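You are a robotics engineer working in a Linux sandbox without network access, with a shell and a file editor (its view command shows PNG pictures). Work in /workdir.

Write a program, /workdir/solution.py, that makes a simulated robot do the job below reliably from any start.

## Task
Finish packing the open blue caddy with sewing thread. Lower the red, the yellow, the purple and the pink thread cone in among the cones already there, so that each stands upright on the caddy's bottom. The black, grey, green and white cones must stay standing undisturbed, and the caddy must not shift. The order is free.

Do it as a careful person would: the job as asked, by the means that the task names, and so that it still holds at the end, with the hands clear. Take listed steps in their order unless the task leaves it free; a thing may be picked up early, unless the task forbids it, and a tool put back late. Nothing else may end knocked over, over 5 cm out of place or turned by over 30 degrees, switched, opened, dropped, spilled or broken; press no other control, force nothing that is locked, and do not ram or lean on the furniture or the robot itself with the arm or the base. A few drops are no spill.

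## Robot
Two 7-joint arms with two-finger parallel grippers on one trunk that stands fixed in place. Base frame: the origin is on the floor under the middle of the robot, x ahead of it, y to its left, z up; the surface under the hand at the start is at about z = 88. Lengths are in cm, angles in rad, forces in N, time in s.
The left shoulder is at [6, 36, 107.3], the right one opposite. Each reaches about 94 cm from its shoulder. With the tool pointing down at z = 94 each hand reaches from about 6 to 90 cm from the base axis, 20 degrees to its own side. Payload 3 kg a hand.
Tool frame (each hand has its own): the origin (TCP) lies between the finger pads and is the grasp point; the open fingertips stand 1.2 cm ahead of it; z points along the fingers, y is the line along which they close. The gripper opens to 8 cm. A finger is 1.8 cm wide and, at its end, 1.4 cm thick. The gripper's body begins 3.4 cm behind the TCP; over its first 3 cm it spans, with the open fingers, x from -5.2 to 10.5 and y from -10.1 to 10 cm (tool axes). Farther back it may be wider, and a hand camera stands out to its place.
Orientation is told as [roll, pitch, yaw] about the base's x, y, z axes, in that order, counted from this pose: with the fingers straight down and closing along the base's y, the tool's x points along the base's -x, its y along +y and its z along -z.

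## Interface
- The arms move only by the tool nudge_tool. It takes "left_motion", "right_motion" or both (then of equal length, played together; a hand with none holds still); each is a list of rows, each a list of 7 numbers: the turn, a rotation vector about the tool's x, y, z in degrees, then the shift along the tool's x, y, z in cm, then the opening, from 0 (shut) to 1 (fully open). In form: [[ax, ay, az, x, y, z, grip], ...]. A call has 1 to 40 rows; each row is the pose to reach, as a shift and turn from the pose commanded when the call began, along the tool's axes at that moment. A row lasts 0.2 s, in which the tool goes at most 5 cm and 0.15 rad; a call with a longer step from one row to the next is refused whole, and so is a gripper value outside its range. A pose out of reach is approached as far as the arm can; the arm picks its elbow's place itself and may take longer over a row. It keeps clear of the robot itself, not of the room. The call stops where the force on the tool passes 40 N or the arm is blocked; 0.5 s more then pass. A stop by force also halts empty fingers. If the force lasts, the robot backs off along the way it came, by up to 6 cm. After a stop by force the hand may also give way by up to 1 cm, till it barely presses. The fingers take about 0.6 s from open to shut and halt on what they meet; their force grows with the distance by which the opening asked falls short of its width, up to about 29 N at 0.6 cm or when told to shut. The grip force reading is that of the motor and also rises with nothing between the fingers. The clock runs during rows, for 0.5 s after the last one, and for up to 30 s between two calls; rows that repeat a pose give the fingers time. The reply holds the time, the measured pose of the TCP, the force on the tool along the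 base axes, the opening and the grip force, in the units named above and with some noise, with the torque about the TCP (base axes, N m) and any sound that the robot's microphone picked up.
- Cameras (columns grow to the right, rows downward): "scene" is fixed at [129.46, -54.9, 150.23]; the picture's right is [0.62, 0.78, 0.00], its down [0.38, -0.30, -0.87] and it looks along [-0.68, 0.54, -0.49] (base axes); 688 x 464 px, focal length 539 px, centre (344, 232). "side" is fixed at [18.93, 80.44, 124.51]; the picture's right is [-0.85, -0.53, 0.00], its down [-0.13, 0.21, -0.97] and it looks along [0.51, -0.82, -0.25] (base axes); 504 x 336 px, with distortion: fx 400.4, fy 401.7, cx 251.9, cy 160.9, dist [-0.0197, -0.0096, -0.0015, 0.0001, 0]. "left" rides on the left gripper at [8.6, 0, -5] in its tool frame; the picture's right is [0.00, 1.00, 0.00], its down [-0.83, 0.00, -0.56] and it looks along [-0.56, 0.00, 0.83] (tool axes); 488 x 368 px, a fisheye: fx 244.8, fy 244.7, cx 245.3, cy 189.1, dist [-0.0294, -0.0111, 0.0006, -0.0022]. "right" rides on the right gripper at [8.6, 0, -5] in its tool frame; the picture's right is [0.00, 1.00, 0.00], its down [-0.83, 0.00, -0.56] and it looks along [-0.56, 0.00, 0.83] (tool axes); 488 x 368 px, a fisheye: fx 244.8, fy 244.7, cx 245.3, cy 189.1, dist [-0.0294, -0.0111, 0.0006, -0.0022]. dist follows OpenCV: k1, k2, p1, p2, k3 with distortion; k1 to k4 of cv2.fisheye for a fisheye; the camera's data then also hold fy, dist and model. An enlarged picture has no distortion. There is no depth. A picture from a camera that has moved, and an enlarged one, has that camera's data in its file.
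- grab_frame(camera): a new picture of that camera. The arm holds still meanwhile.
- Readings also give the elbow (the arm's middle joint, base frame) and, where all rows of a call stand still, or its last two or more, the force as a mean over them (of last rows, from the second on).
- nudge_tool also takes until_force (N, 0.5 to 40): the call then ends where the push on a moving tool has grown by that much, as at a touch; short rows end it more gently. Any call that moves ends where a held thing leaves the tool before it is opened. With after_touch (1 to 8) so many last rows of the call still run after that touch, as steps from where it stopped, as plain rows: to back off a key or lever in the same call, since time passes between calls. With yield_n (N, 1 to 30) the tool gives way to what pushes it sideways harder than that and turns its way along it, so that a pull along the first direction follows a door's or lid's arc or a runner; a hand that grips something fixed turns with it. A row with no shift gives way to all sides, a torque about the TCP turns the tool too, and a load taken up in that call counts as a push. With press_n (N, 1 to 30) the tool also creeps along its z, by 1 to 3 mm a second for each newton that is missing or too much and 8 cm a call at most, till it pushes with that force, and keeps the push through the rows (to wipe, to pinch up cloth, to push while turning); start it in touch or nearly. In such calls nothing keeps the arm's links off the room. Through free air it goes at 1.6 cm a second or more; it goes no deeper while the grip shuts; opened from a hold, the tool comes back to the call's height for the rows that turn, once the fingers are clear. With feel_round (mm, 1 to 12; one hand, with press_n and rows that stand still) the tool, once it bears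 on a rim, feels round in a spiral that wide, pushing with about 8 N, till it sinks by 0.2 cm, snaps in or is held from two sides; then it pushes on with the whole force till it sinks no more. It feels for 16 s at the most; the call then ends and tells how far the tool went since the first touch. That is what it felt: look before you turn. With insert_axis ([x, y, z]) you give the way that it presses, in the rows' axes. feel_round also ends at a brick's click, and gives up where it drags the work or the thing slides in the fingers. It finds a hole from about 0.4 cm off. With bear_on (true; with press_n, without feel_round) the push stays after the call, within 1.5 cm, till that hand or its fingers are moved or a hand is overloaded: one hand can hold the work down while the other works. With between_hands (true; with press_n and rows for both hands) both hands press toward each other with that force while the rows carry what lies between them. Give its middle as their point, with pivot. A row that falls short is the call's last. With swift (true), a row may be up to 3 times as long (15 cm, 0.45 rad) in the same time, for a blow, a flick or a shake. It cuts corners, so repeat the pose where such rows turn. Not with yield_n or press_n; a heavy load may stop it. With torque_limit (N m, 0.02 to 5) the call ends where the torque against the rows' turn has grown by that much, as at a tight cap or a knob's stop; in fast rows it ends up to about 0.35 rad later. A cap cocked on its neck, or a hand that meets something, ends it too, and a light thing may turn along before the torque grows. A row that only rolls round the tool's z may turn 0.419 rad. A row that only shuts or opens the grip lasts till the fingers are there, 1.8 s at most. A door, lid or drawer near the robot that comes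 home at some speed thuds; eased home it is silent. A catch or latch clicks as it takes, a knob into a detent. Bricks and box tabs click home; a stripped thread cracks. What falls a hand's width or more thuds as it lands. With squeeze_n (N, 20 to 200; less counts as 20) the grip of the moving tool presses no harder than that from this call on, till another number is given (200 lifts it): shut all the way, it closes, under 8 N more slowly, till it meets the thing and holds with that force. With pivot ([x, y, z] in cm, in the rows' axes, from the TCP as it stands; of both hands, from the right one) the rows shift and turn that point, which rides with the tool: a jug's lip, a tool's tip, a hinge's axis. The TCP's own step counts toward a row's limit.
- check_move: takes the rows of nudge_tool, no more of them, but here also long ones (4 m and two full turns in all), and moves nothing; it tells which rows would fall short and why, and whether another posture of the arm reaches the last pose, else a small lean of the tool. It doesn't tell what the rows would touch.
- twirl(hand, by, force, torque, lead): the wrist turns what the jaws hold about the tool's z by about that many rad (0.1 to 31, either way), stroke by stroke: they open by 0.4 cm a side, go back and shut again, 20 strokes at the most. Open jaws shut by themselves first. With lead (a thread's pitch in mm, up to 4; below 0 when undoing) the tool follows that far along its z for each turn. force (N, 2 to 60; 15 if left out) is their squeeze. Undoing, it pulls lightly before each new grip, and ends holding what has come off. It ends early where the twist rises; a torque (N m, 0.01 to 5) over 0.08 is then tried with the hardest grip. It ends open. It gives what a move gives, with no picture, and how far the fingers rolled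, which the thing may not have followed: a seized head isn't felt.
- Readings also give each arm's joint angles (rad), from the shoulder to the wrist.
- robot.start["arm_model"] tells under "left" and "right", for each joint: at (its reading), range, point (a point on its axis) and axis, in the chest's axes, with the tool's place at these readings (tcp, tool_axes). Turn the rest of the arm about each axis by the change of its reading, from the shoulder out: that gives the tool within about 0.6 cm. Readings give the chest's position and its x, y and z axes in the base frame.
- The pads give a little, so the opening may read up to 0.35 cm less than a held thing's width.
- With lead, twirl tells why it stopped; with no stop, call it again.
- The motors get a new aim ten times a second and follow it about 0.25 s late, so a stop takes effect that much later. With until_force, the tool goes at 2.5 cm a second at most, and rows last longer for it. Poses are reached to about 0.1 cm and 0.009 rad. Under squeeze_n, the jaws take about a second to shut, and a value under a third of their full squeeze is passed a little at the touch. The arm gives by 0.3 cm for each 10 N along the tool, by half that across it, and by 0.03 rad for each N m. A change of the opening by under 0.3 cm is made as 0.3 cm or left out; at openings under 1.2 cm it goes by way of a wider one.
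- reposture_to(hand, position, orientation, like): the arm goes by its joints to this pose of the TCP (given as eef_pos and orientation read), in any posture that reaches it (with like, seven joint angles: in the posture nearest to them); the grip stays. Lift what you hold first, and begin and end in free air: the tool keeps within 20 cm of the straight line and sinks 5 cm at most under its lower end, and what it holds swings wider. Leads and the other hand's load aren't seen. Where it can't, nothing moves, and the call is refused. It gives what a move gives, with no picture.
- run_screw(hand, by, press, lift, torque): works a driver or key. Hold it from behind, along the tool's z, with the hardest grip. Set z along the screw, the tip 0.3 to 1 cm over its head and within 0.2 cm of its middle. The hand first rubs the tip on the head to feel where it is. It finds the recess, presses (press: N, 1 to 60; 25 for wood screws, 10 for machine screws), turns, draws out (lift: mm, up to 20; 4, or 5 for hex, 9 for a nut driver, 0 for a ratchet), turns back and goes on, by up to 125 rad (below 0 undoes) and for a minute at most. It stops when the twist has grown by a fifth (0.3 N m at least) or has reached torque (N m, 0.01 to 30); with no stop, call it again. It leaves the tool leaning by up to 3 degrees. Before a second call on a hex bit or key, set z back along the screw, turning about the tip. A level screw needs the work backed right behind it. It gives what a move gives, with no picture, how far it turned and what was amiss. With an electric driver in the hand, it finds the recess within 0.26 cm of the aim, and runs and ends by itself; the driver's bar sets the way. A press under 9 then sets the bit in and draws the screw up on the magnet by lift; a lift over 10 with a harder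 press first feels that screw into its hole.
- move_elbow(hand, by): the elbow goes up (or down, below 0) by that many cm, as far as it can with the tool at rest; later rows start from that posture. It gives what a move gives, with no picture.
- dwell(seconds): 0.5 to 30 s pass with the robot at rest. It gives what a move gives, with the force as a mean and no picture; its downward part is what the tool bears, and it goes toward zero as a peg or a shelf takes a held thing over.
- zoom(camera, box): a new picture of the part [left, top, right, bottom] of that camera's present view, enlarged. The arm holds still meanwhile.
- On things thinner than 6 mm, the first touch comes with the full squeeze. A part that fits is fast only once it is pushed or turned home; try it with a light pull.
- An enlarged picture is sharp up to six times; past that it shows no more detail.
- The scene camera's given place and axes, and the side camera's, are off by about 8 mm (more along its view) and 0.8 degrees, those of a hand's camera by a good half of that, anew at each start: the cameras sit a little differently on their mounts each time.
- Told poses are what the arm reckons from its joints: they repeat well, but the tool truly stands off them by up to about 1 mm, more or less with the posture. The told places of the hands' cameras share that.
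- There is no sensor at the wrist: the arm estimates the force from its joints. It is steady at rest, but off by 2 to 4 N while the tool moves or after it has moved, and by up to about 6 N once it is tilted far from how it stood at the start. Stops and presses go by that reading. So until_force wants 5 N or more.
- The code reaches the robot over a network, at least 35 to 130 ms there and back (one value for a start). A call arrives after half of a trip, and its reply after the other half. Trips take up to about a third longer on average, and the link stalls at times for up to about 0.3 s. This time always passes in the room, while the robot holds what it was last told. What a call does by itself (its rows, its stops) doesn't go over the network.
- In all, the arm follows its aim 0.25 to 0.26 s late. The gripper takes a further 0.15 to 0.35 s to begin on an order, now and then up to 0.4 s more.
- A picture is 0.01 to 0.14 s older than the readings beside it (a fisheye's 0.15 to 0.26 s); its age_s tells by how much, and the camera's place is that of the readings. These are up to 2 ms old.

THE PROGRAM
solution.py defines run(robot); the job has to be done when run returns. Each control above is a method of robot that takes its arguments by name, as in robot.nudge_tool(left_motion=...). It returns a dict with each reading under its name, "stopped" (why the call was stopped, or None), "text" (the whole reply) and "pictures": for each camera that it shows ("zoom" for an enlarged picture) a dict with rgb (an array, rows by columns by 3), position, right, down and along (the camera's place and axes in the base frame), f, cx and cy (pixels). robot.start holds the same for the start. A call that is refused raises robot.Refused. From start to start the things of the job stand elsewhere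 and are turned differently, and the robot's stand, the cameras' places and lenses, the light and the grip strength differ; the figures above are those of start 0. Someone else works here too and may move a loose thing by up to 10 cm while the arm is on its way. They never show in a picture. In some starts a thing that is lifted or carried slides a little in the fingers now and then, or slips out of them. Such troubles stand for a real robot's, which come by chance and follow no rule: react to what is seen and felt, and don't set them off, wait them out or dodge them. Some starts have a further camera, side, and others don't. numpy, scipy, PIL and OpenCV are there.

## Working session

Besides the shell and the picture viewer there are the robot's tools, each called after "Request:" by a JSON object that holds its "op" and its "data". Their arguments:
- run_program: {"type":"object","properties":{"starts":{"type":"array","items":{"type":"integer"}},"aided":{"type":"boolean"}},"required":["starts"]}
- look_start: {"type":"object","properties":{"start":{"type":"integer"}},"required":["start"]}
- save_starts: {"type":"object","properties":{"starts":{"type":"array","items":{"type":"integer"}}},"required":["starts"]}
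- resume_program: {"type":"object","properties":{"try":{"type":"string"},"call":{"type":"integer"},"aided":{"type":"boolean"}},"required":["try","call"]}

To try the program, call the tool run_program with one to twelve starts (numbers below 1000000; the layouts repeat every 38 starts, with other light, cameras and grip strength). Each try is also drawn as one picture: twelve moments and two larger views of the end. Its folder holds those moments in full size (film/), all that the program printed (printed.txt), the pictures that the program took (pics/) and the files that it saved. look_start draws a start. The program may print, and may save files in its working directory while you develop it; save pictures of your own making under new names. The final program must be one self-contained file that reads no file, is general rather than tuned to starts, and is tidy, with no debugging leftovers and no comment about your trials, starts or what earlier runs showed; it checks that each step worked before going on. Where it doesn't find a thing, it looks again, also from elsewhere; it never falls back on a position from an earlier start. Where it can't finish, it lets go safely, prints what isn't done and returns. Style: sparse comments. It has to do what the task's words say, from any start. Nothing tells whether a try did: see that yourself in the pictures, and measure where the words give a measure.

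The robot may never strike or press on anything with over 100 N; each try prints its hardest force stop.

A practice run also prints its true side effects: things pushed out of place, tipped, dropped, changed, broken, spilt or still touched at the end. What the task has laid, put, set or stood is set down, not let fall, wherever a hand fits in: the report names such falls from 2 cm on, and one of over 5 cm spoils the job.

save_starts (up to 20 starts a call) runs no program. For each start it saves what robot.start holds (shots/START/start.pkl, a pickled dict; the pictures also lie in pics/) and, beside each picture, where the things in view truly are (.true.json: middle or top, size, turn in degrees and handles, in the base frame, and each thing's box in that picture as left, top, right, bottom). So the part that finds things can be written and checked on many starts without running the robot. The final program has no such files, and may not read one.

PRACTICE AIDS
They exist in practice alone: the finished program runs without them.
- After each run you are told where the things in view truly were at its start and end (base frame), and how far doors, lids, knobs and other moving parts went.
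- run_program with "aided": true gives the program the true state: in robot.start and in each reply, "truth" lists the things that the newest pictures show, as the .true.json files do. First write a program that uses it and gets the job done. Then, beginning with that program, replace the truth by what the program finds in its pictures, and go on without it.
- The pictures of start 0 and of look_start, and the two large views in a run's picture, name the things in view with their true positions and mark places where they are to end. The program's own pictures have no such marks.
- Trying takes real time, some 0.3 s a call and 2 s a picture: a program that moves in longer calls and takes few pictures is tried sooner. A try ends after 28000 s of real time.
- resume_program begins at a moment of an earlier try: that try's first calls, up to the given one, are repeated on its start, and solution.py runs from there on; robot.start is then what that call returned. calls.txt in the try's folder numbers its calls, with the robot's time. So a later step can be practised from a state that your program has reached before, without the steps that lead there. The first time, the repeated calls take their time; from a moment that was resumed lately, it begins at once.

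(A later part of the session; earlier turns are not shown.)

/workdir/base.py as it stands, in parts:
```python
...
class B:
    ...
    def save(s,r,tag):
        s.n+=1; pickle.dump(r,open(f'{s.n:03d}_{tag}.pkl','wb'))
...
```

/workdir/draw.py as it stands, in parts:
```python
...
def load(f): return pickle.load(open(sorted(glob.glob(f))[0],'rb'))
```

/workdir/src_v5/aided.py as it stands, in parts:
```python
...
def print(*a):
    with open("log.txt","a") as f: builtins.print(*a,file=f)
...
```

View /workdir/runs/027_start115/film.png

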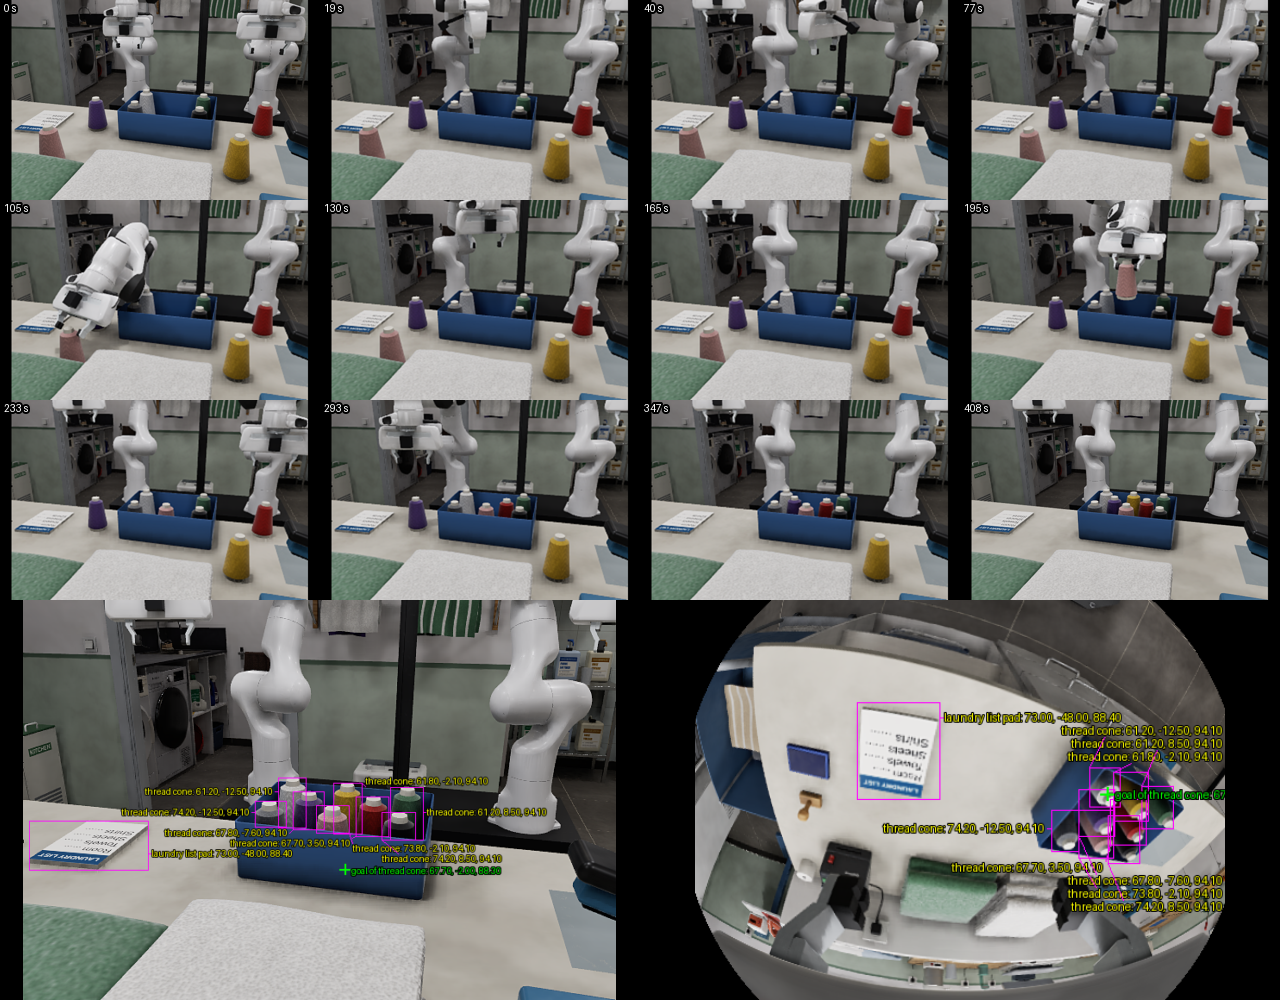

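```bash
cd /workdir; ls runs/027_start115 runs/027_start115/film runs/027_start115/pics | head -120; grep -n "met something" -B40 -A20 solution.py | sed -n 1,140p
```

```text
runs/027_start115:
calls.txt
film
film.png
pics
printed.txt
solution.py

runs/027_start115/film:
00_0s.png
01_19s.png
02_40s.png
03_77s.png
04_105s.png
05_130s.png
06_165s.png
07_195s.png
08_233s.png
09_293s.png
10_347s.png
11_408s.png

runs/027_start115/pics:
000_left.json
000_left.png
000_right.json
000_right.png
000_scene.json
000_scene.png
000_side.json
000_side.png
004_left.json
004_left.png
005_right.json
005_right.png
009_right.json
009_right.png
011_right.json
011_right.png
014_right.json
014_right.png
016_right.json
016_right.png
023_left.json
023_left.png
026_left.json
026_left.png
028_left.json
028_left.png
036_right.json
036_right.png
040_right.json
040_right.png
044_right.json
044_right.png
051_right.json
051_right.png
053_right.json
053_right.png
055_right.json
055_right.png
062_left.json
062_left.png
063_right.json
063_right.png
067_right.json
067_right.png
069_right.json
069_right.png
071_right.json
071_right.png
074_right.json
074_right.png
081_left.json
081_left.png
084_left.json
084_left.png
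086_left.json
086_left.png
095_right.json
095_right.png
097_right.json
097_right.png
099_right.json
099_right.png
101_right.json
101_right.png
106_right.json
106_right.png
109_right.json
109_right.png
123_right.json
123_right.png
130_left.json
130_left.png
132_left.json
132_left.png
134_left.json
134_left.png
136_left.json
136_left.png
141_left.json
141_left.png
144_left.json
144_left.png
157_left.json
157_left.png
164_right.json
164_right.png
166_right.json
166_right.png
168_right.json
168_right.png
170_right.json
170_right.png
175_right.json
175_right.png
178_right.json
178_right.png
189_right.json
907-        found = cones_in_caddy(view, pictured, known)
908-        return {colour: caddy.world(pictured.local(foot)) for colour, foot in found.items()}
909-
910-    def note(self, contents):
911-        self.seen_packed = set(LOOSE) & set(contents)
912-        self.bench.cones.update({colour: contents[colour] for colour in sorted(self.seen_packed)})
913-        self.disturbed = set(strayed(self.first_places, contents))
914-
915-    def inspect(self, hand):
916-        """Look into the caddy, from more sides if need be; True if all that should be there is in its place."""
917-        for view in self.look_into_caddy(hand):
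918-            contents = self.contents(view, self.bench.places())
919-            if not strayed(self.bench.fixed, contents) and set(filter(self.bench.packed, LOOSE)) <= set(contents):
920-                self.note(contents)
921-                return True
922-        return False
923-
924-    def trace(self, hand, colour):
925-        """See where a cone has got to; if it or the caddy's contents are amiss, map everything anew."""
926-        if not self.bench.packed(colour):
927-            last = self.bench.cones.pop(colour)
928-            self.find_cone(colour, (self.look_at(hand, last, *pose) for pose in ((0, 0, 14), (85, 0, 14), ())))
929-        if not self.inspect(hand) or colour not in self.bench.cones:
930-            self.survey()
931-
932-    # ------------------------------------------------------------ moving a cone
933-
934-    def grasp(self, arm, plan):
935-        """Come down round the cone in stages, with a look after each, and shut the fingers."""
936-        foot, hold = self.bench.cones[plan.colour], (CONE_HEIGHT - plan.depth) * UP
937-        pick, place = Pose(foot + hold, plan.pick.yaw, plan.lean), Pose(plan.goal + hold, plan.place.yaw, plan.lean)
938-        if not (self.travel(arm, raised(pick)) and arm.reaches(pick, place)):
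939-            self.banned[plan.colour].add((plan.hand, plan.lean))
940-            arm.reposture(lookouts(arm.hand)[0])
941-            raise Setback("the arm cannot take that posture")
942-        if plan.pick.opening < FULL_OPENING:
943-            arm.set_opening(plan.pick.opening)
944-        clear = CADDY_FLOOR + CONE_HEIGHT + 1.0 + hand_extent(arm.axes, -UP)
945-        for height in np.linspace(clear, pick.point[2], 4):
946-            if arm.move(at_height(foot, height), step=2, until_force=10 if height == clear else 8):
947:                raise Obstacle("the hand met something on its way down")
948-            if not self.bench.packed(plan.colour):
949-                foot = self.confirm(arm, plan.colour, foot, UPRIGHT, STANDING, 0.9).origin
950-                self.bench.cones[plan.colour] = foot
951-        arm.move(foot + hold, step=0.5)
952-        self.shut(arm, widest=5.6)
953-
954-    def confirm(self, arm, colour, origin, axes, freedom, tolerance):
955-        seen = fit(self.look(arm), THREAD, colour, origin, axes, freedom, 1.5)
956-        if seen.match < 0.45 or apart(seen.origin, origin) > tolerance:
957-            raise Setback("the cone is not where it was")
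958-        return seen
959-
960-    def shut(self, arm, widest):
961-        opening = arm.opening
962-        arm.set_opening(0)
963-        if not 3.6 < arm.opening < widest:
964-            arm.release(min(opening, FULL_OPENING))
965-            raise Setback("the fingers did not close on the thread")
966-
967-    def carry(self, arm, colour, *pose, **options):
--
991-        height = max(CARRY, CADDY_FLOOR + CONE_HEIGHT + 2.3 - offset[2])
992-        if tilt > most_tilt:
993-            return False
994-        self.carry(arm, plan.colour, at_height(arm.aim_point, height), step=1.5)
995-        if self.carry(arm, plan.colour, at_height(goal, height), stance.yaw, step=2.5):
996-            return False
997-        offset, tilt = self.hang(arm, plan)
998-        rest, opening = goal - offset, arm.opening
999-        if tilt > most_tilt:
1000-            return False
1001-        self.carry(arm, plan.colour, at_height(rest, height), step=1)
1002-        for _ in range(3):
1003-            if not self.carry(arm, plan.colour, rest + 2 * UP, step=1, until_force=10):
1004-                break
1005-        for _ in range(3):
1006-            if arm.point[2] > rest[2] + 4:
1007-                break
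1008-            self.carry(arm, plan.colour, rest - UP, step=0.25, until_force=6)
1009-            slide = max(0, opening - arm.opening) / TAPER
1010-            if arm.point[2] < rest[2] + slide + 0.7:
1011-                arm.release(stance.opening)
1012-                arm.rise(step=1.5)
1013-                self.bench.cones[plan.colour] = goal
1014-                self.slipped.discard(plan.colour)
1015-                return True
1016-        return False
1017-
1018-    def transfer(self, plan):
1019-        arm = self.take_turn(plan.hand)
1020-        self.grasp(arm, plan)
1021-        if not self.set_down(arm, plan, plan.goal, plan.place, most_tilt=7):
1022-            if not self.set_down(arm, plan, self.bench.cones[plan.colour], plan.pick, most_tilt=180):
1023-                raise Impasse("a cone could not be set down")
1024-            raise Obstacle("the cone had to be put back")
1025-
1026-    def rescue(self, plan):
1027-        """Pick up a fallen cone and set it on a bare spot."""
1028-        arm, seen = self.take_turn(plan.hand), self.fallen[plan.colour]
1029-        arm.set_opening(plan.opening)
1030-        if not self.travel(arm, raised(plan.pick)) or arm.move(plan.pick.point + 7 * UP, step=2, until_force=10):
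1031:            raise Obstacle("the hand met something on its way down")
1032-        close = self.confirm(arm, plan.colour, seen.origin, seen.axes, ANYHOW, 2.0)
1033-        point = close.origin + close.axes[:, 2] * ((plan.pick.point - seen.origin) @ seen.axes[:, 2])
1034-        if arm.move(at_height(point, max(point[2], plan.pick.point[2])), step=1, until_force=8):
1035:            raise Obstacle("the hand met something on its way down")
1036-        self.shut(arm, widest=plan.opening - 1)
1037-        self.carry(arm, plan.colour, *raised(plan.pick), step=1.5)
1038-        self.carry(arm, plan.colour, *raised(plan.place), step=2.5)
1039-        self.carry(arm, plan.colour, plan.place.point + 3 * UP, step=1, until_force=10)
1040-        self.carry(arm, plan.colour, plan.place.point - 1.5 * UP, step=0.15, until_force=6)
1041-        arm.release(plan.opening)
1042-        arm.rise(step=1.5)
1043-        self.bench.cones[plan.colour] = plan.goal
1044-        self.banned[plan.colour].clear()
1045-
1046-    # ------------------------------------------------------------ the whole
1047-
1048-    def next_move(self, todo):
1049-        for colour in filter(self.fallen.get, todo):
1050-            for plan in plan_rescues(self.bench, colour, self.fallen[colour], self.spots):
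1051-                if (plan.hand, plan.lean) in self.banned[colour]:
1052-                    continue
1053-                if self.take_turn(plan.hand).reaches(plan.pick, plan.place):
1054-                    return self.rescue, plan
1055-        self.plans = plan_job(self.bench, todo, self.spots, self.banned, self.plans)
```

```bash
cd /workdir; python3 -c "
from PIL import Image
ims=[Image.open(f'runs/027_start115/pics/{n}_right.png').convert('RGB') for n in ('051','053','055','095','097','099','101')]
f=Image.open('runs/027_start115/film/04_105s.png').convert('RGB')
print(f.size)
W=488*3;H=368*3
m=Image.new('RGB',(W,H))
for i,im in enumerate(ims): m.paste(im,((i%3)*488,(i//3)*368))
m.paste(f.resize((int(f.width*368/f.height),368)),(488,736))
m.save('v/c115.png')
"; for n in 051 053 055 095 097 099 101; do python3 -c "
import json;d=json.load(open('runs/027_start115/pics/${n}_right.json'));print('$n',d['position'],d['along'])"; done
```

```text
(640, 400)
051 [86.48, -19.46, 102.75] [0.9134, -0.3621, -0.1857]
053 [86.69, -19.2, 99.94] [0.9135, -0.3622, -0.1857]
055 [86.77, -19.18, 97.16] [0.9132, -0.3625, -0.1859]
095 [85.93, -24.2, 102.61] [0.9516, 0.1379, -0.2749]
097 [86.18, -24.24, 100.36] [0.9516, 0.1374, -0.2749]
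099 [86.2, -24.28, 98.08] [0.9515, 0.1373, -0.2752]
101 [86.24, -24.35, 95.83] [0.9524, 0.1441, -0.269]
```

View /workdir/v/c115.png

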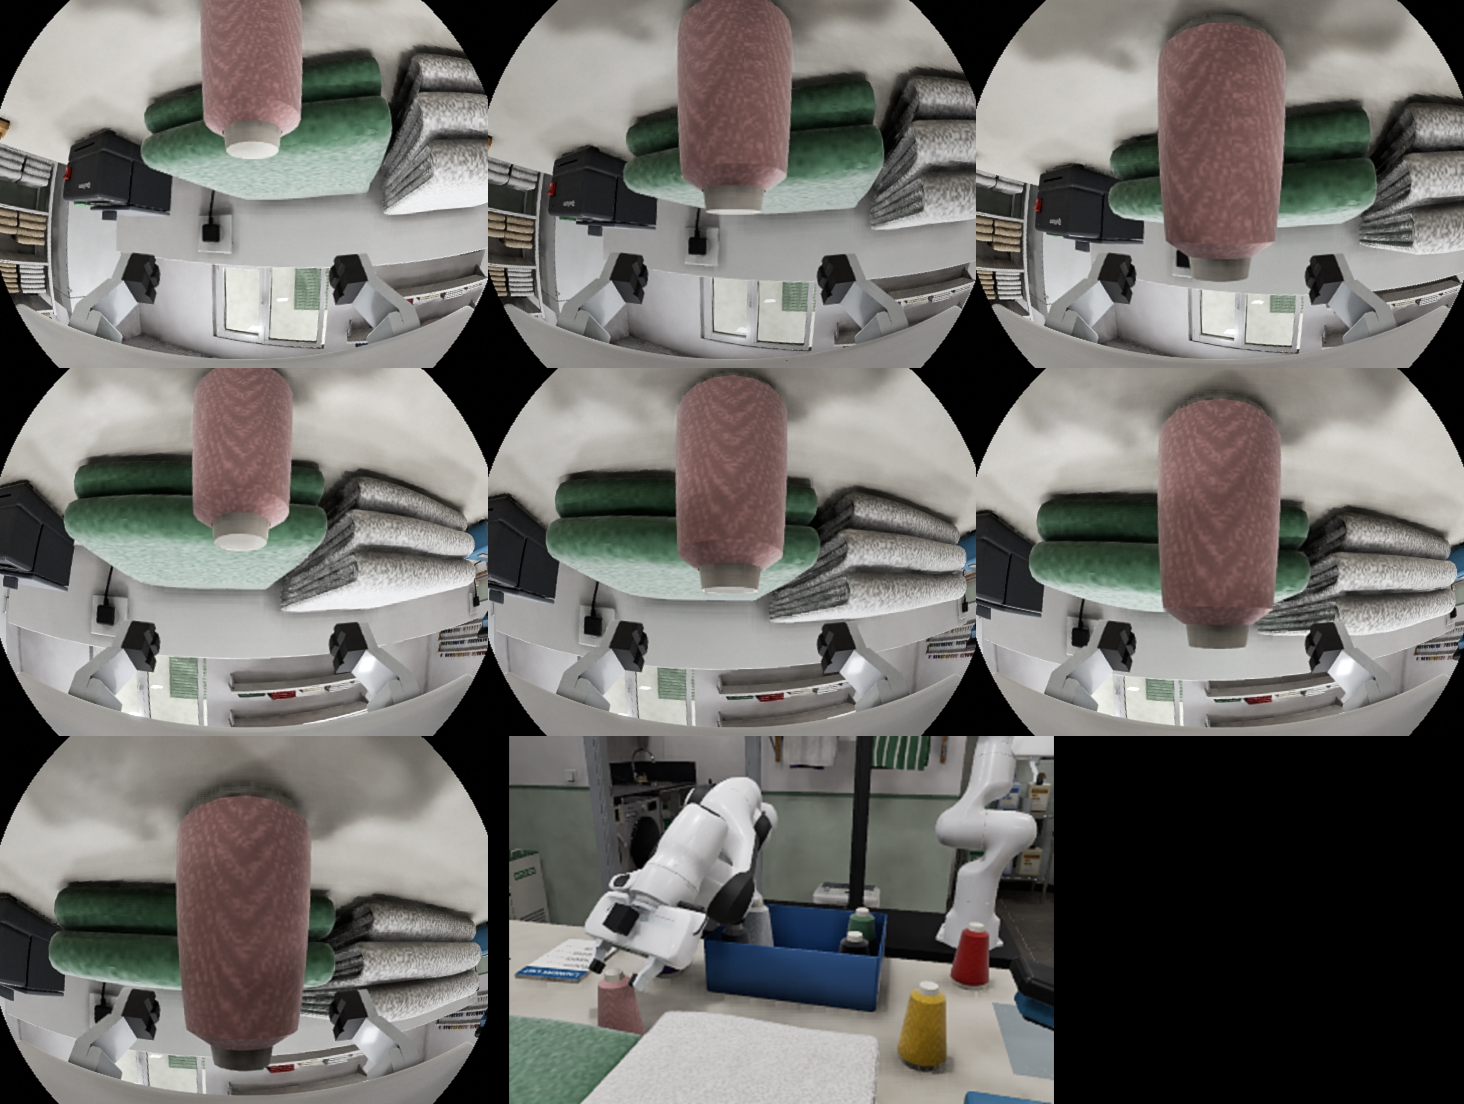

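```bash
cd /workdir; cat mk.sh; cat src/p1_geom.py; cat src/p3_arm.py
```

```text
#!/bin/bash
cd /workdir; cat src/p1_geom.py src/p2_vision.py src/p3_arm.py src/p4_job.py ${@/#/src/} > solution.py; python3 -m py_compile solution.py && wc -l solution.py
"""Stand the four loose thread cones in the blue caddy. Lengths in cm, angles in degrees."""
from collections import Counter, namedtuple
from functools import lru_cache, partial
from itertools import chain, product

import cv2
import numpy as np
from scipy import ndimage
from scipy.optimize import least_squares, linear_sum_assignment, minimize
from scipy.spatial.transform import Rotation

LOOSE = ("red", "yellow", "purple", "pink")
FIXED = ("black", "grey", "green", "white")
MOST_TRIES = 8
UP, UPRIGHT, FINGERS_DOWN = np.array([0.0, 0.0, 1.0]), np.eye(3), np.diag([-1.0, 1.0, -1.0])

TABLE, COUNTER_FRONT = 88.0, 40.0
CONE_HEIGHT, CONE_RADIUS, CORE_RADIUS = 11.5, 3.2, 1.15
TAPER = 0.2
LYING_TILT, LYING_HEIGHT, RIGHTING_LEAN = 93.4, 3.0, -40
CADDY_HALF = np.array([11.0, 15.0])
CADDY_WALL, CADDY_RIM, CADDY_FLOOR = 0.3, TABLE + 10.0, TABLE + 0.4
CARRY, LOOKOUT_HEIGHT = TABLE + 23.5, TABLE + 36

SIDE = {"left": 1, "right": -1}
SHOULDER = {hand: np.array([6.0, 36.0 * side, 107.3]) for hand, side in SIDE.items()}
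ARM_LENGTH, WRIST_BACK, WRIST_OFFSET = 71.3, 20.7, 8.8
FULL_OPENING, NARROW_OPENING, RELEASE_OPENING = 8.0, 6.6, 5.7
GRASP_DEPTHS = (2.4, 1.8)
HAND_CAMERA = np.array([8.6, 0.0, -5.0])
MIN_CLEARANCE = 0.2

# A positive lean points the fingers along the yaw direction, which lowers the hand's camera; roll is about that line.
Plan = namedtuple("Plan", "score hand colour goal lean depth pick place", defaults=(None,) * 4)
Stance = namedtuple("Stance", "score yaw opening")
Pose = namedtuple("Pose", "point yaw lean roll", defaults=(0,))
Rescue = namedtuple("Rescue", "hand colour goal lean opening pick place")


# ---------------------------------------------------------------- geometry

def unit(v):
    return v / (np.linalg.norm(v, axis=-1, keepdims=True) + 1e-12)


def heading(angle):
    return np.array([np.cos(np.radians(angle)), np.sin(np.radians(angle)), 0.0])


def bearing(v):
    return float(np.degrees(np.arctan2(v[1], v[0])))


def at_height(point, z):
    return np.array([point[0], point[1], z])


def apart(a, b):
    return float(np.hypot(a[0] - b[0], a[1] - b[1]))


def turned(angle):
    return np.column_stack([heading(angle), heading(angle + 90), UP])


def lying(tip):
    """The axes of a cone that lies on its side with its tip toward a bearing."""
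    return Rotation.from_euler("yz", [LYING_TILT, tip], degrees=True).as_matrix()


def tool_axes(yaw, lean, roll=0):
    return Rotation.from_euler("ZXY", [yaw, roll, -lean], degrees=True).as_matrix() @ FINGERS_DOWN


def wrist_centre(hand, point, axes):
    flange = point - WRIST_BACK * axes[:, 2]
    back = SHOULDER[hand] - flange
    return flange + WRIST_OFFSET * unit(back - (back @ axes[:, 2]) * axes[:, 2])


def overreach(hand, point, axes):
    return np.linalg.norm(wrist_centre(hand, point, axes) - SHOULDER[hand]) - ARM_LENGTH


def within_reach(hand, point, axes):
    """The point, drawn in toward the shoulder as far as the arm's length demands."""
    for _ in range(8):
        excess = overreach(hand, point, axes)
        if excess < 0.01:
            break
        point = point + excess * unit(at_height(SHOULDER[hand] - point, 0))
    return point


@lru_cache
def hand_shape(opening):
    """Spheres (x, y, z, radius) in tool axes that cover the hand."""
    across = np.linspace(-10.1, 10.1, 27)
    spheres = [(x, y, -3.4, 0) for x in (-1.7, -0.6, 0.6, 1.7) for y in across]
    spheres += [(s * x, y, z, 0) for s in (-1, 1) for y in across
                for x, z in ((2.1, -5), (2.5, -7), (3.0, -9), (3.7, -11))]
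    spheres += [(x, y, z, 0) for x in (-5.2, -3.6) for y in np.linspace(-2, 2, 6) for z in (-4.1, -6.2, -8.4)]
    spheres += [(x, s * (opening / 2 + y), z, 0) for x in (-0.9, 0, 0.9) for s in (-1, 1)
                for y, z in ((0, 1.2), (1.4, 1.2), (1.4, -0.7), (2.0, -1.5), (2.6, -2.4))]
    spheres += [(9.3, 0, -6, 2.1), (6.5, 0, -8, 0.8), (4.5, 0, -9, 0.8), (0, 0, -15, 4.6), (0, 0, -21, 5.2)]
    return np.array(spheres, float)


FOOT_RING = np.array([CONE_RADIUS * heading(a) for a in range(0, 360, 10)])


def hand_extent(axes, direction, opening=FULL_OPENING):
    """How far the hand stands out from its grasp point in a direction."""
    shape = hand_shape(opening)[:-2]
    return float((shape @ np.r_[direction @ axes, 1]).max())


def arm_spheres(hand, point, axes, opening):
    shape = hand_shape(opening)
    wrist = wrist_centre(hand, point, axes)
    forearm = wrist + np.arange(0, 31, 6)[:, None] * unit(SHOULDER[hand] - wrist)
    return np.vstack([point + shape[:, :3] @ axes.T, forearm]), np.r_[shape[:, 3], np.full(len(forearm), 6.2)]


def cone_distance(points, feet):
    x, y, z = points.T[:, None] - feet.T[:, :, None]
    r = np.sqrt(x * x + y * y)
    side = r - np.minimum(CONE_RADIUS, 3.4 - 0.116 * z)
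    thread = np.maximum(np.maximum(side, 0.52 * (r - 2.24) + 0.855 * (z - 10.0)), z - 10.55)
    return np.maximum(np.minimum(thread, np.maximum(r - 1.3, z - CONE_HEIGHT)), -z)


class Caddy:
    """Made from a sighting; its own x runs along the short side."""

    def __init__(self, seen):
        self.centre, self.axes = at_height(seen.origin, CADDY_FLOOR), seen.axes

    def local(self, points):
        return (points - self.centre) @ self.axes[:, :2]

    def world(self, local):
        return self.centre + local @ self.axes[:, :2].T

    def outside(self, points):
        """Level distance from the outer faces, negative within."""
        d = np.abs(self.local(points)) - CADDY_HALF
        return np.linalg.norm(np.maximum(d, 0), axis=-1) + np.minimum(d.max(axis=-1), 0)

    def holds(self, foot):
        return self.outside(foot) < 0

    def distance(self, points):
        aside = np.abs(self.outside(points) + CADDY_WALL / 2) - CADDY_WALL / 2
        return np.maximum(aside, points[:, 2] - CADDY_RIM)


class Bench:
    """What is known of the things on the counter; cones are kept by the middle of their foot."""

    def __init__(self, caddy, fixed, cones):
        self.caddy, self.fixed, self.cones = caddy, fixed, cones

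    def after(self, colour, foot):
        return Bench(self.caddy, self.fixed, {**self.cones, colour: foot})

    def places(self):
        return {**self.fixed, **self.cones}

    def feet(self, without=None):
        return [foot for colour, foot in self.places().items() if colour != without]

    def packed(self, colour):
        return colour in self.cones and self.caddy.holds(self.cones[colour])

    def clearance(self, points, radii, without):
        """Least distance of the spheres from the caddy and the other cones; more than 1.5 cm is as good as 1.5."""
        low = points[:, 2] - radii < CADDY_FLOOR + CONE_HEIGHT + 1.5
        points, feet = points[low], np.array(self.feet(without))
        distances = np.minimum(cone_distance(points, feet).min(axis=0), self.caddy.distance(points))
        return float((distances - radii[low]).min(initial=1.5))

    def back_edge(self):
        """Unmapped things may stand farther back than the things of the job."""
        wall = self.caddy.centre[0] + np.abs(self.caddy.axes[0, :2]) @ CADDY_HALF
        return max([wall] + [foot[0] + CONE_RADIUS for foot in self.feet()]) + 2.0


# ---------------------------------------------------------------- planning

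def nearer_hand(point):
    return min(SIDE, key=lambda hand: apart(point, SHOULDER[hand]))


def lay_out(bench, todo, hands, reach_scale):
    """A place in the caddy for each of these hands: wide gaps all round, but not too far to reach."""
    caddy = bench.caddy
    taken = caddy.local(np.array([foot for colour, foot in bench.places().items() if colour not in todo]))
    shoulders = caddy.local(np.array([SHOULDER[hand] for hand in hands]))
    room = CADDY_HALF - CADDY_WALL - CONE_RADIUS
    pairs = np.triu_indices(len(hands), 1)

    def cost(values):
        spots = values.reshape(-1, 2)
        to_taken = np.linalg.norm(spots[:, None] - taken, axis=2).ravel()
        mutual = np.linalg.norm(spots[pairs[0]] - spots[pairs[1]], axis=1)
        gaps = np.r_[(room - np.abs(spots)).ravel(), np.r_[to_taken, mutual] - 2 * CONE_RADIUS]
        stretch = np.linalg.norm(spots - shoulders, axis=1)
        return np.logaddexp.reduce(np.r_[-gaps / 0.3, (stretch - reach_scale) / 1.5])

    guesses = np.random.default_rng(0).uniform(-1, 1, (24, len(hands), 2)) * room * 0.8
    best = min((minimize(cost, guess.ravel()) for guess in guesses), key=lambda result: result.fun)
    return [caddy.world(spot) for spot in best.x.reshape(-1, 2)]


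def column_clearance(bench, hand, colour, foot, axes, depth, opening):
    """Least clearance of arm and cone between the carrying height and the cone standing at foot."""
    grasp = foot + (CONE_HEIGHT - depth) * UP
    if overreach(hand, grasp, axes) > 0:
        return -np.inf
    least = np.inf
    for z in np.linspace(grasp[2], CARRY, 7 if overreach(hand, at_height(grasp, CARRY), axes) > 0 else 1):
        point = within_reach(hand, at_height(grasp, z), axes)
        points, radii = arm_spheres(hand, point, axes, opening)
        points, radii = np.vstack([points, point - grasp + foot + FOOT_RING]), np.r_[radii, np.zeros(len(FOOT_RING))]
        least = min(least, bench.clearance(points, radii, colour))
        if least < MIN_CLEARANCE:
            break
    return least


def best_stance(bench, hand, colour, foot, lean, depth, openings):
    """The best way to turn and open the hand about a cone that stands at foot, or None."""
    outward = bearing(foot - SHOULDER[hand])
    if abs(lean) <= 5:
        turns = range(-90, 181, 15)
    else:
        turns = range(-40, 41, 10) if lean > 0 else range(140, 196, 10)
    stances = []
    for turn in turns:
        yaw = outward - SIDE[hand] * turn
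        axes = tool_axes(yaw, lean)
        for opening in openings:
            clearance = column_clearance(bench, hand, colour, foot, axes, depth, opening)
            if clearance >= MIN_CLEARANCE:
                overhang = max(0, foot[0] + hand_extent(axes, heading(0)) - bench.back_edge())
                cost = 2 * np.exp(-clearance / 0.5) + 0.002 * abs(turn - 180 * (lean < 0))
                stances.append(Stance(-cost - 0.15 * (overhang + openings[0] - opening), yaw, opening))
            if not -1 < clearance < 1.2:
                break
    return max(stances, default=None)


def plan_move(bench, hand, colour, goal, banned):
    """The best single grasp that takes a cone to the goal. The lean stays, so the cone stays upright."""
    best = Plan(-5.0, hand, colour, goal)
    for lean in sorted(range(-50, 56, 5), key=abs):
        for depth in GRASP_DEPTHS:
            own = 0.5 * depth - 0.012 * abs(lean) - 0.15 * (lean < 0)
            if own < best.score or (hand, lean) in banned[colour]:
                continue
            place = best_stance(bench, hand, colour, goal, lean, depth, (NARROW_OPENING, RELEASE_OPENING))
            pick = place and best_stance(bench, hand, colour, bench.cones[colour], lean, depth,
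                                         (FULL_OPENING, NARROW_OPENING))
            if pick and own + pick.score + place.score > best.score:
                best = Plan(own + pick.score + place.score, hand, colour, goal, lean, depth, pick, place)
    return best


def total_score(plans):
    return sum(plan.score - max(0, -plan.score) for plan in plans)


def plan_filling(bench, todo, places, banned):
    """The best moves that fill the (hand, place) pairs in their order."""
    if not places:
        return []
    (hand, goal), *later = places
    return max(([plan_move(bench, hand, colour, goal, banned)]
                + plan_filling(bench.after(colour, goal), [other for other in todo if other != colour], later, banned)
                for colour in todo if nearer_hand(bench.cones[colour]) == hand), key=total_score)


def shifted(bench, plans, banned, rng):
    """The same moves with some of their goals a little elsewhere."""
    for plan in plans:
        goal = plan.goal + at_height(rng.normal(0, 0.45, 2), 0) * (rng.random() < 0.5)
        yield plan_move(bench, plan.hand, plan.colour, goal, banned)
        bench = bench.after(plan.colour, goal)


def plan_relay(bench, plan, spots, banned):
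    """For a plan that no single grasp can carry out: a move to a bare spot from which one can, or None."""
    ways = [[plan_move(bench, plan.hand, plan.colour, spot, banned),
             plan_move(bench.after(plan.colour, spot), nearer_hand(spot), plan.colour, plan.goal, banned)]
            for spot in spots]
    return max((way for way in ways if way[0].pick and way[1].pick), key=total_score, default=[None])[0]


def plan_job(bench, todo, spots, banned, earlier):
    """Moves that fill the caddy from the far end. Where room is tight, more ways are tried and then refined."""
    def roomy(plans):
        return min(plan.score for plan in plans) > -0.2

    hands = [nearer_hand(bench.cones[colour]) for colour in todo]
    ways = []
    for reach_scale in (95, 93):
        places = sorted(zip(hands, lay_out(bench, todo, hands, reach_scale)),
                        key=lambda pair: -apart(pair[1], SHOULDER[pair[0]]))
        ways.append(plan_filling(bench, todo, places, banned))
        if roomy(ways[-1]):
            return ways[-1]
    places = [(plan.hand, plan.goal) for plan in earlier if plan.colour in todo and bench.caddy.holds(plan.goal)]
    if sorted(hand for hand, _ in places) == sorted(hands):
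        ways.append(plan_filling(bench, todo, places, banned))
    best, rng = max(ways, key=total_score), np.random.default_rng(0)
    for plan in best:
        relay = None if plan.pick else plan_relay(bench, plan, spots, banned)
        if relay:
            return [relay]
    for _ in range(20 * len(todo)):
        if not roomy(best):
            best = max(best, list(shifted(bench, best, banned, rng)), key=total_score)
    return best


def low_pose(bench, hand, colour, opening, point, yaw, *slant):
    """The Pose, raised a little so the fingers miss what lies flat on the counter, or None if the arm does not fit."""
    outward = bearing(point - SHOULDER[hand])
    yaw = outward - SIDE[hand] * ((SIDE[hand] * (outward - yaw) + 170) % 360 - 170)
    axes = tool_axes(yaw, *slant)
    lift = max(0.65, TABLE + 0.3 + hand_extent(axes, -UP, opening) - point[2])
    point = point + lift * UP
    room = bench.clearance(*arm_spheres(hand, point, axes, opening), colour)
    return Pose(point, yaw, *slant) if lift < 1 and room > 0.8 and overreach(hand, point, axes) < 0 else None


def plan_rescues(bench, colour, seen, spots):
    """Ways to take a fallen cone to a bare spot: upright if possible, else lying with its tip toward the arm."""
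    hand, neck = nearer_hand(seen.origin), CONE_HEIGHT - GRASP_DEPTHS[0]
    spots = [spot for spot in spots if nearer_hand(spot) == hand and 45 < apart(spot, SHOULDER[hand]) < 80
             and bench.caddy.outside(spot) > 7 and all(apart(spot, foot) > 10 for foot in bench.feet(without=colour))]
    fitted = partial(low_pose, bench, hand, colour)

    def straddles(pose, opening):
        points, radii = arm_spheres(hand, pose.point, tool_axes(*pose[1:]), opening)
        return (cone_distance((points - seen.origin) @ seen.axes, np.zeros((1, 3))) - radii).min() > MIN_CLEARANCE

    def places(hold, opening, twist, lean):
        for turn, spot in product(SIDE[hand] * np.array([40, 70, 0, -35]), spots):
            outward = bearing(spot - SHOULDER[hand])
            tip = outward + 180 + turn
            origin, axis = spot - CONE_HEIGHT / 2 * heading(tip) + LYING_HEIGHT * UP, lying(tip)[:, 2]
            if hold == neck and lean == RIGHTING_LEAN and twist < 90:
                yield spot, fitted(opening, spot + hold * UP, outward - turn, lean + LYING_TILT)
            elif apart(origin, seen.origin) > 3 and fitted(opening, origin + neck * axis, tip, RIGHTING_LEAN):
                yield spot, fitted(opening, origin + hold * axis, tip + twist, lean)

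    slants = sorted(product((0, 10, -10, 18, -18, 24, -24), (0, 15, -15)), key=lambda slant: np.abs(slant) @ [1, 1.3])
    ends = [(neck, NARROW_OPENING), (3.0, FULL_OPENING)]
    sides = [(0, RIGHTING_LEAN), (180, 0), (0, -10), (0, -25), (180, 20), (180, -20), (180, -40)]
    for (roll, skew), (hold, opening), (flip, lean) in product(slants, ends, sides):
        pick = fitted(opening, seen.origin + hold * seen.axes[:, 2], bearing(seen.axes[:, 2]) + flip + skew, lean, roll)
        if pick and straddles(pick, opening):
            yield from [Rescue(hand, colour, spot, lean, opening, pick, place)
                        for spot, place in places(hold, opening, flip + skew, lean) if place][:2]


# ---------------------------------------------------------------- the arms

def raised(pose):
    return pose._replace(point=at_height(pose.point, CARRY + 1))


class Arm:
    def __init__(self, robot, hand):
        self.robot, self.hand = robot, hand
        self.reply = robot.start
        self.grip = min(1.0, self.opening / FULL_OPENING)
        self.angles = np.zeros(3)
        self.aim_at_reading()

    @property
    def point(self):
        return np.array(self.reply[self.hand + "_eef_pos"], float)

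    @property
    def axes(self):
        return Rotation.from_euler("xyz", self.reply[self.hand + "_orientation"]).as_matrix() @ FINGERS_DOWN

    @property
    def opening(self):
        return self.reply[self.hand + "_opening"]

    @property
    def aim(self):
        return Pose(self.aim_point, *self.angles)

    def motion(self, poses):
        rows, last = [], np.zeros(3)
        for point, axes in poses:
            turn = Rotation.from_matrix(self.aim_axes.T @ axes).as_rotvec(degrees=True)
            last = min(turn, turn - 360 * unit(turn), key=lambda way: np.linalg.norm(way - last))
            rows.append([*last.tolist(), *((point - self.aim_point) @ self.aim_axes).tolist(), self.grip])
        return {self.hand + "_motion": rows}

    def between(self, begin, end, fractions):
        """(point, axes) poses on the straight way from one Pose to another."""
        poses = []
        for fraction in fractions:
            point, *angles = (first + fraction * (last - first) for first, last in zip(begin, end))
            poses.append((within_reach(self.hand, point, tool_axes(*angles)), tool_axes(*angles)))
        return poses

    def reaches(self, pick, place):
        """Whether the joints allow the way from here down to one Pose, and from there over to another."""
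        stops = [self.aim, raised(pick), pick, raised(pick), raised(place), place]
        poses = [pose for leg in zip(stops, stops[1:]) for pose in self.between(*leg, (1 / 3, 2 / 3, 1))]
        try:
            return "fall short" not in self.robot.check_move(**self.motion(poses))["text"]
        except self.robot.Refused:
            return False

    def aim_at_reading(self):
        self.aim_point, self.aim_axes = self.point, self.axes
        yaw, roll, pitch = Rotation.from_matrix(self.axes @ FINGERS_DOWN).as_euler("ZXY", degrees=True)
        self.angles = self.angles + ([yaw, -pitch, roll] - self.angles + 180) % 360 - 180

    def play(self, poses, **options):
        """Run through (point, axes) poses; returns why the last one was not reached, or None."""
        self.reply = self.robot.nudge_tool(**self.motion(poses), **options)
        point, axes = poses[-1]
        shift, turn = self.point - point, Rotation.from_matrix(self.axes @ axes.T).as_rotvec()
        if self.reply["stopped"] or np.linalg.norm(shift) > 0.7 or np.linalg.norm(turn) > 0.08:
            self.aim_at_reading()
            return self.reply["stopped"] or "the arm fell short"
        # Rows count from the commanded pose, which the readings only scatter about.
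        self.aim_point, self.aim_axes = point + shift / 4, Rotation.from_rotvec(turn / 4).as_matrix() @ axes
        return None

    def reposture(self, pose):
        """Go to a Pose by the joints, into a posture like the one that the arm began in."""
        self.reply = self.robot.reposture_to(hand=self.hand, position=pose.point.tolist(),
                                             orientation=np.radians([0, -pose.lean, pose.yaw]).tolist(),
                                             like=list(self.robot.start[self.hand + "_joint angles"]))
        self.angles = np.array(pose[1:], float)
        self.aim_at_reading()

    def raise_elbow(self):
        """The elbow creeps sideways from move to move, which shows in the third joint."""
        for _ in range(3):
            if abs(self.reply[self.hand + "_joint angles"][2]) > 0.3:
                self.reply = self.robot.move_elbow(hand=self.hand, by=10)

    def move(self, point, *angles, step=3.5, **options):
        """Go straight to a Pose, easing in and out, at no more than step cm a row. Angles left out stay as they are."""
        begin, end = self.aim, Pose(point, *angles, *self.angles[len(angles):])
        turn = np.linalg.norm(end[1:] - self.angles)
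        count = int(np.ceil(max(np.linalg.norm(end.point - begin.point) / step, turn / 7.0))) + 2
        if count > 36 or turn > 160:
            middle = [(first + last) / 2 for first, last in zip(begin, end)]
            return self.move(*middle, step=step, **options) or self.move(*end, step=step, **options)
        pace = np.minimum(np.minimum(np.arange(count), np.arange(count)[::-1]) + 1, 3)
        self.angles = np.array(end[1:], float)
        return self.play(self.between(begin, end, [*np.cumsum(pace) / pace.sum(), 1]), **options)

    def set_opening(self, opening):
        self.grip = float(opening / FULL_OPENING)
        return self.play([(self.aim_point, self.aim_axes)])

    def release(self, opening):
        """Open little by little, or the cone follows one of the fingers."""
        for step in np.arange(self.opening + 0.4, opening - 0.3, 0.4)[:2]:
            self.set_opening(step)
        self.set_opening(opening)

    def rise(self, z=CARRY, step=2.5):
        return self.move(at_height(self.aim_point, z), step=step) if self.aim_point[2] < z - 0.3 else None
```

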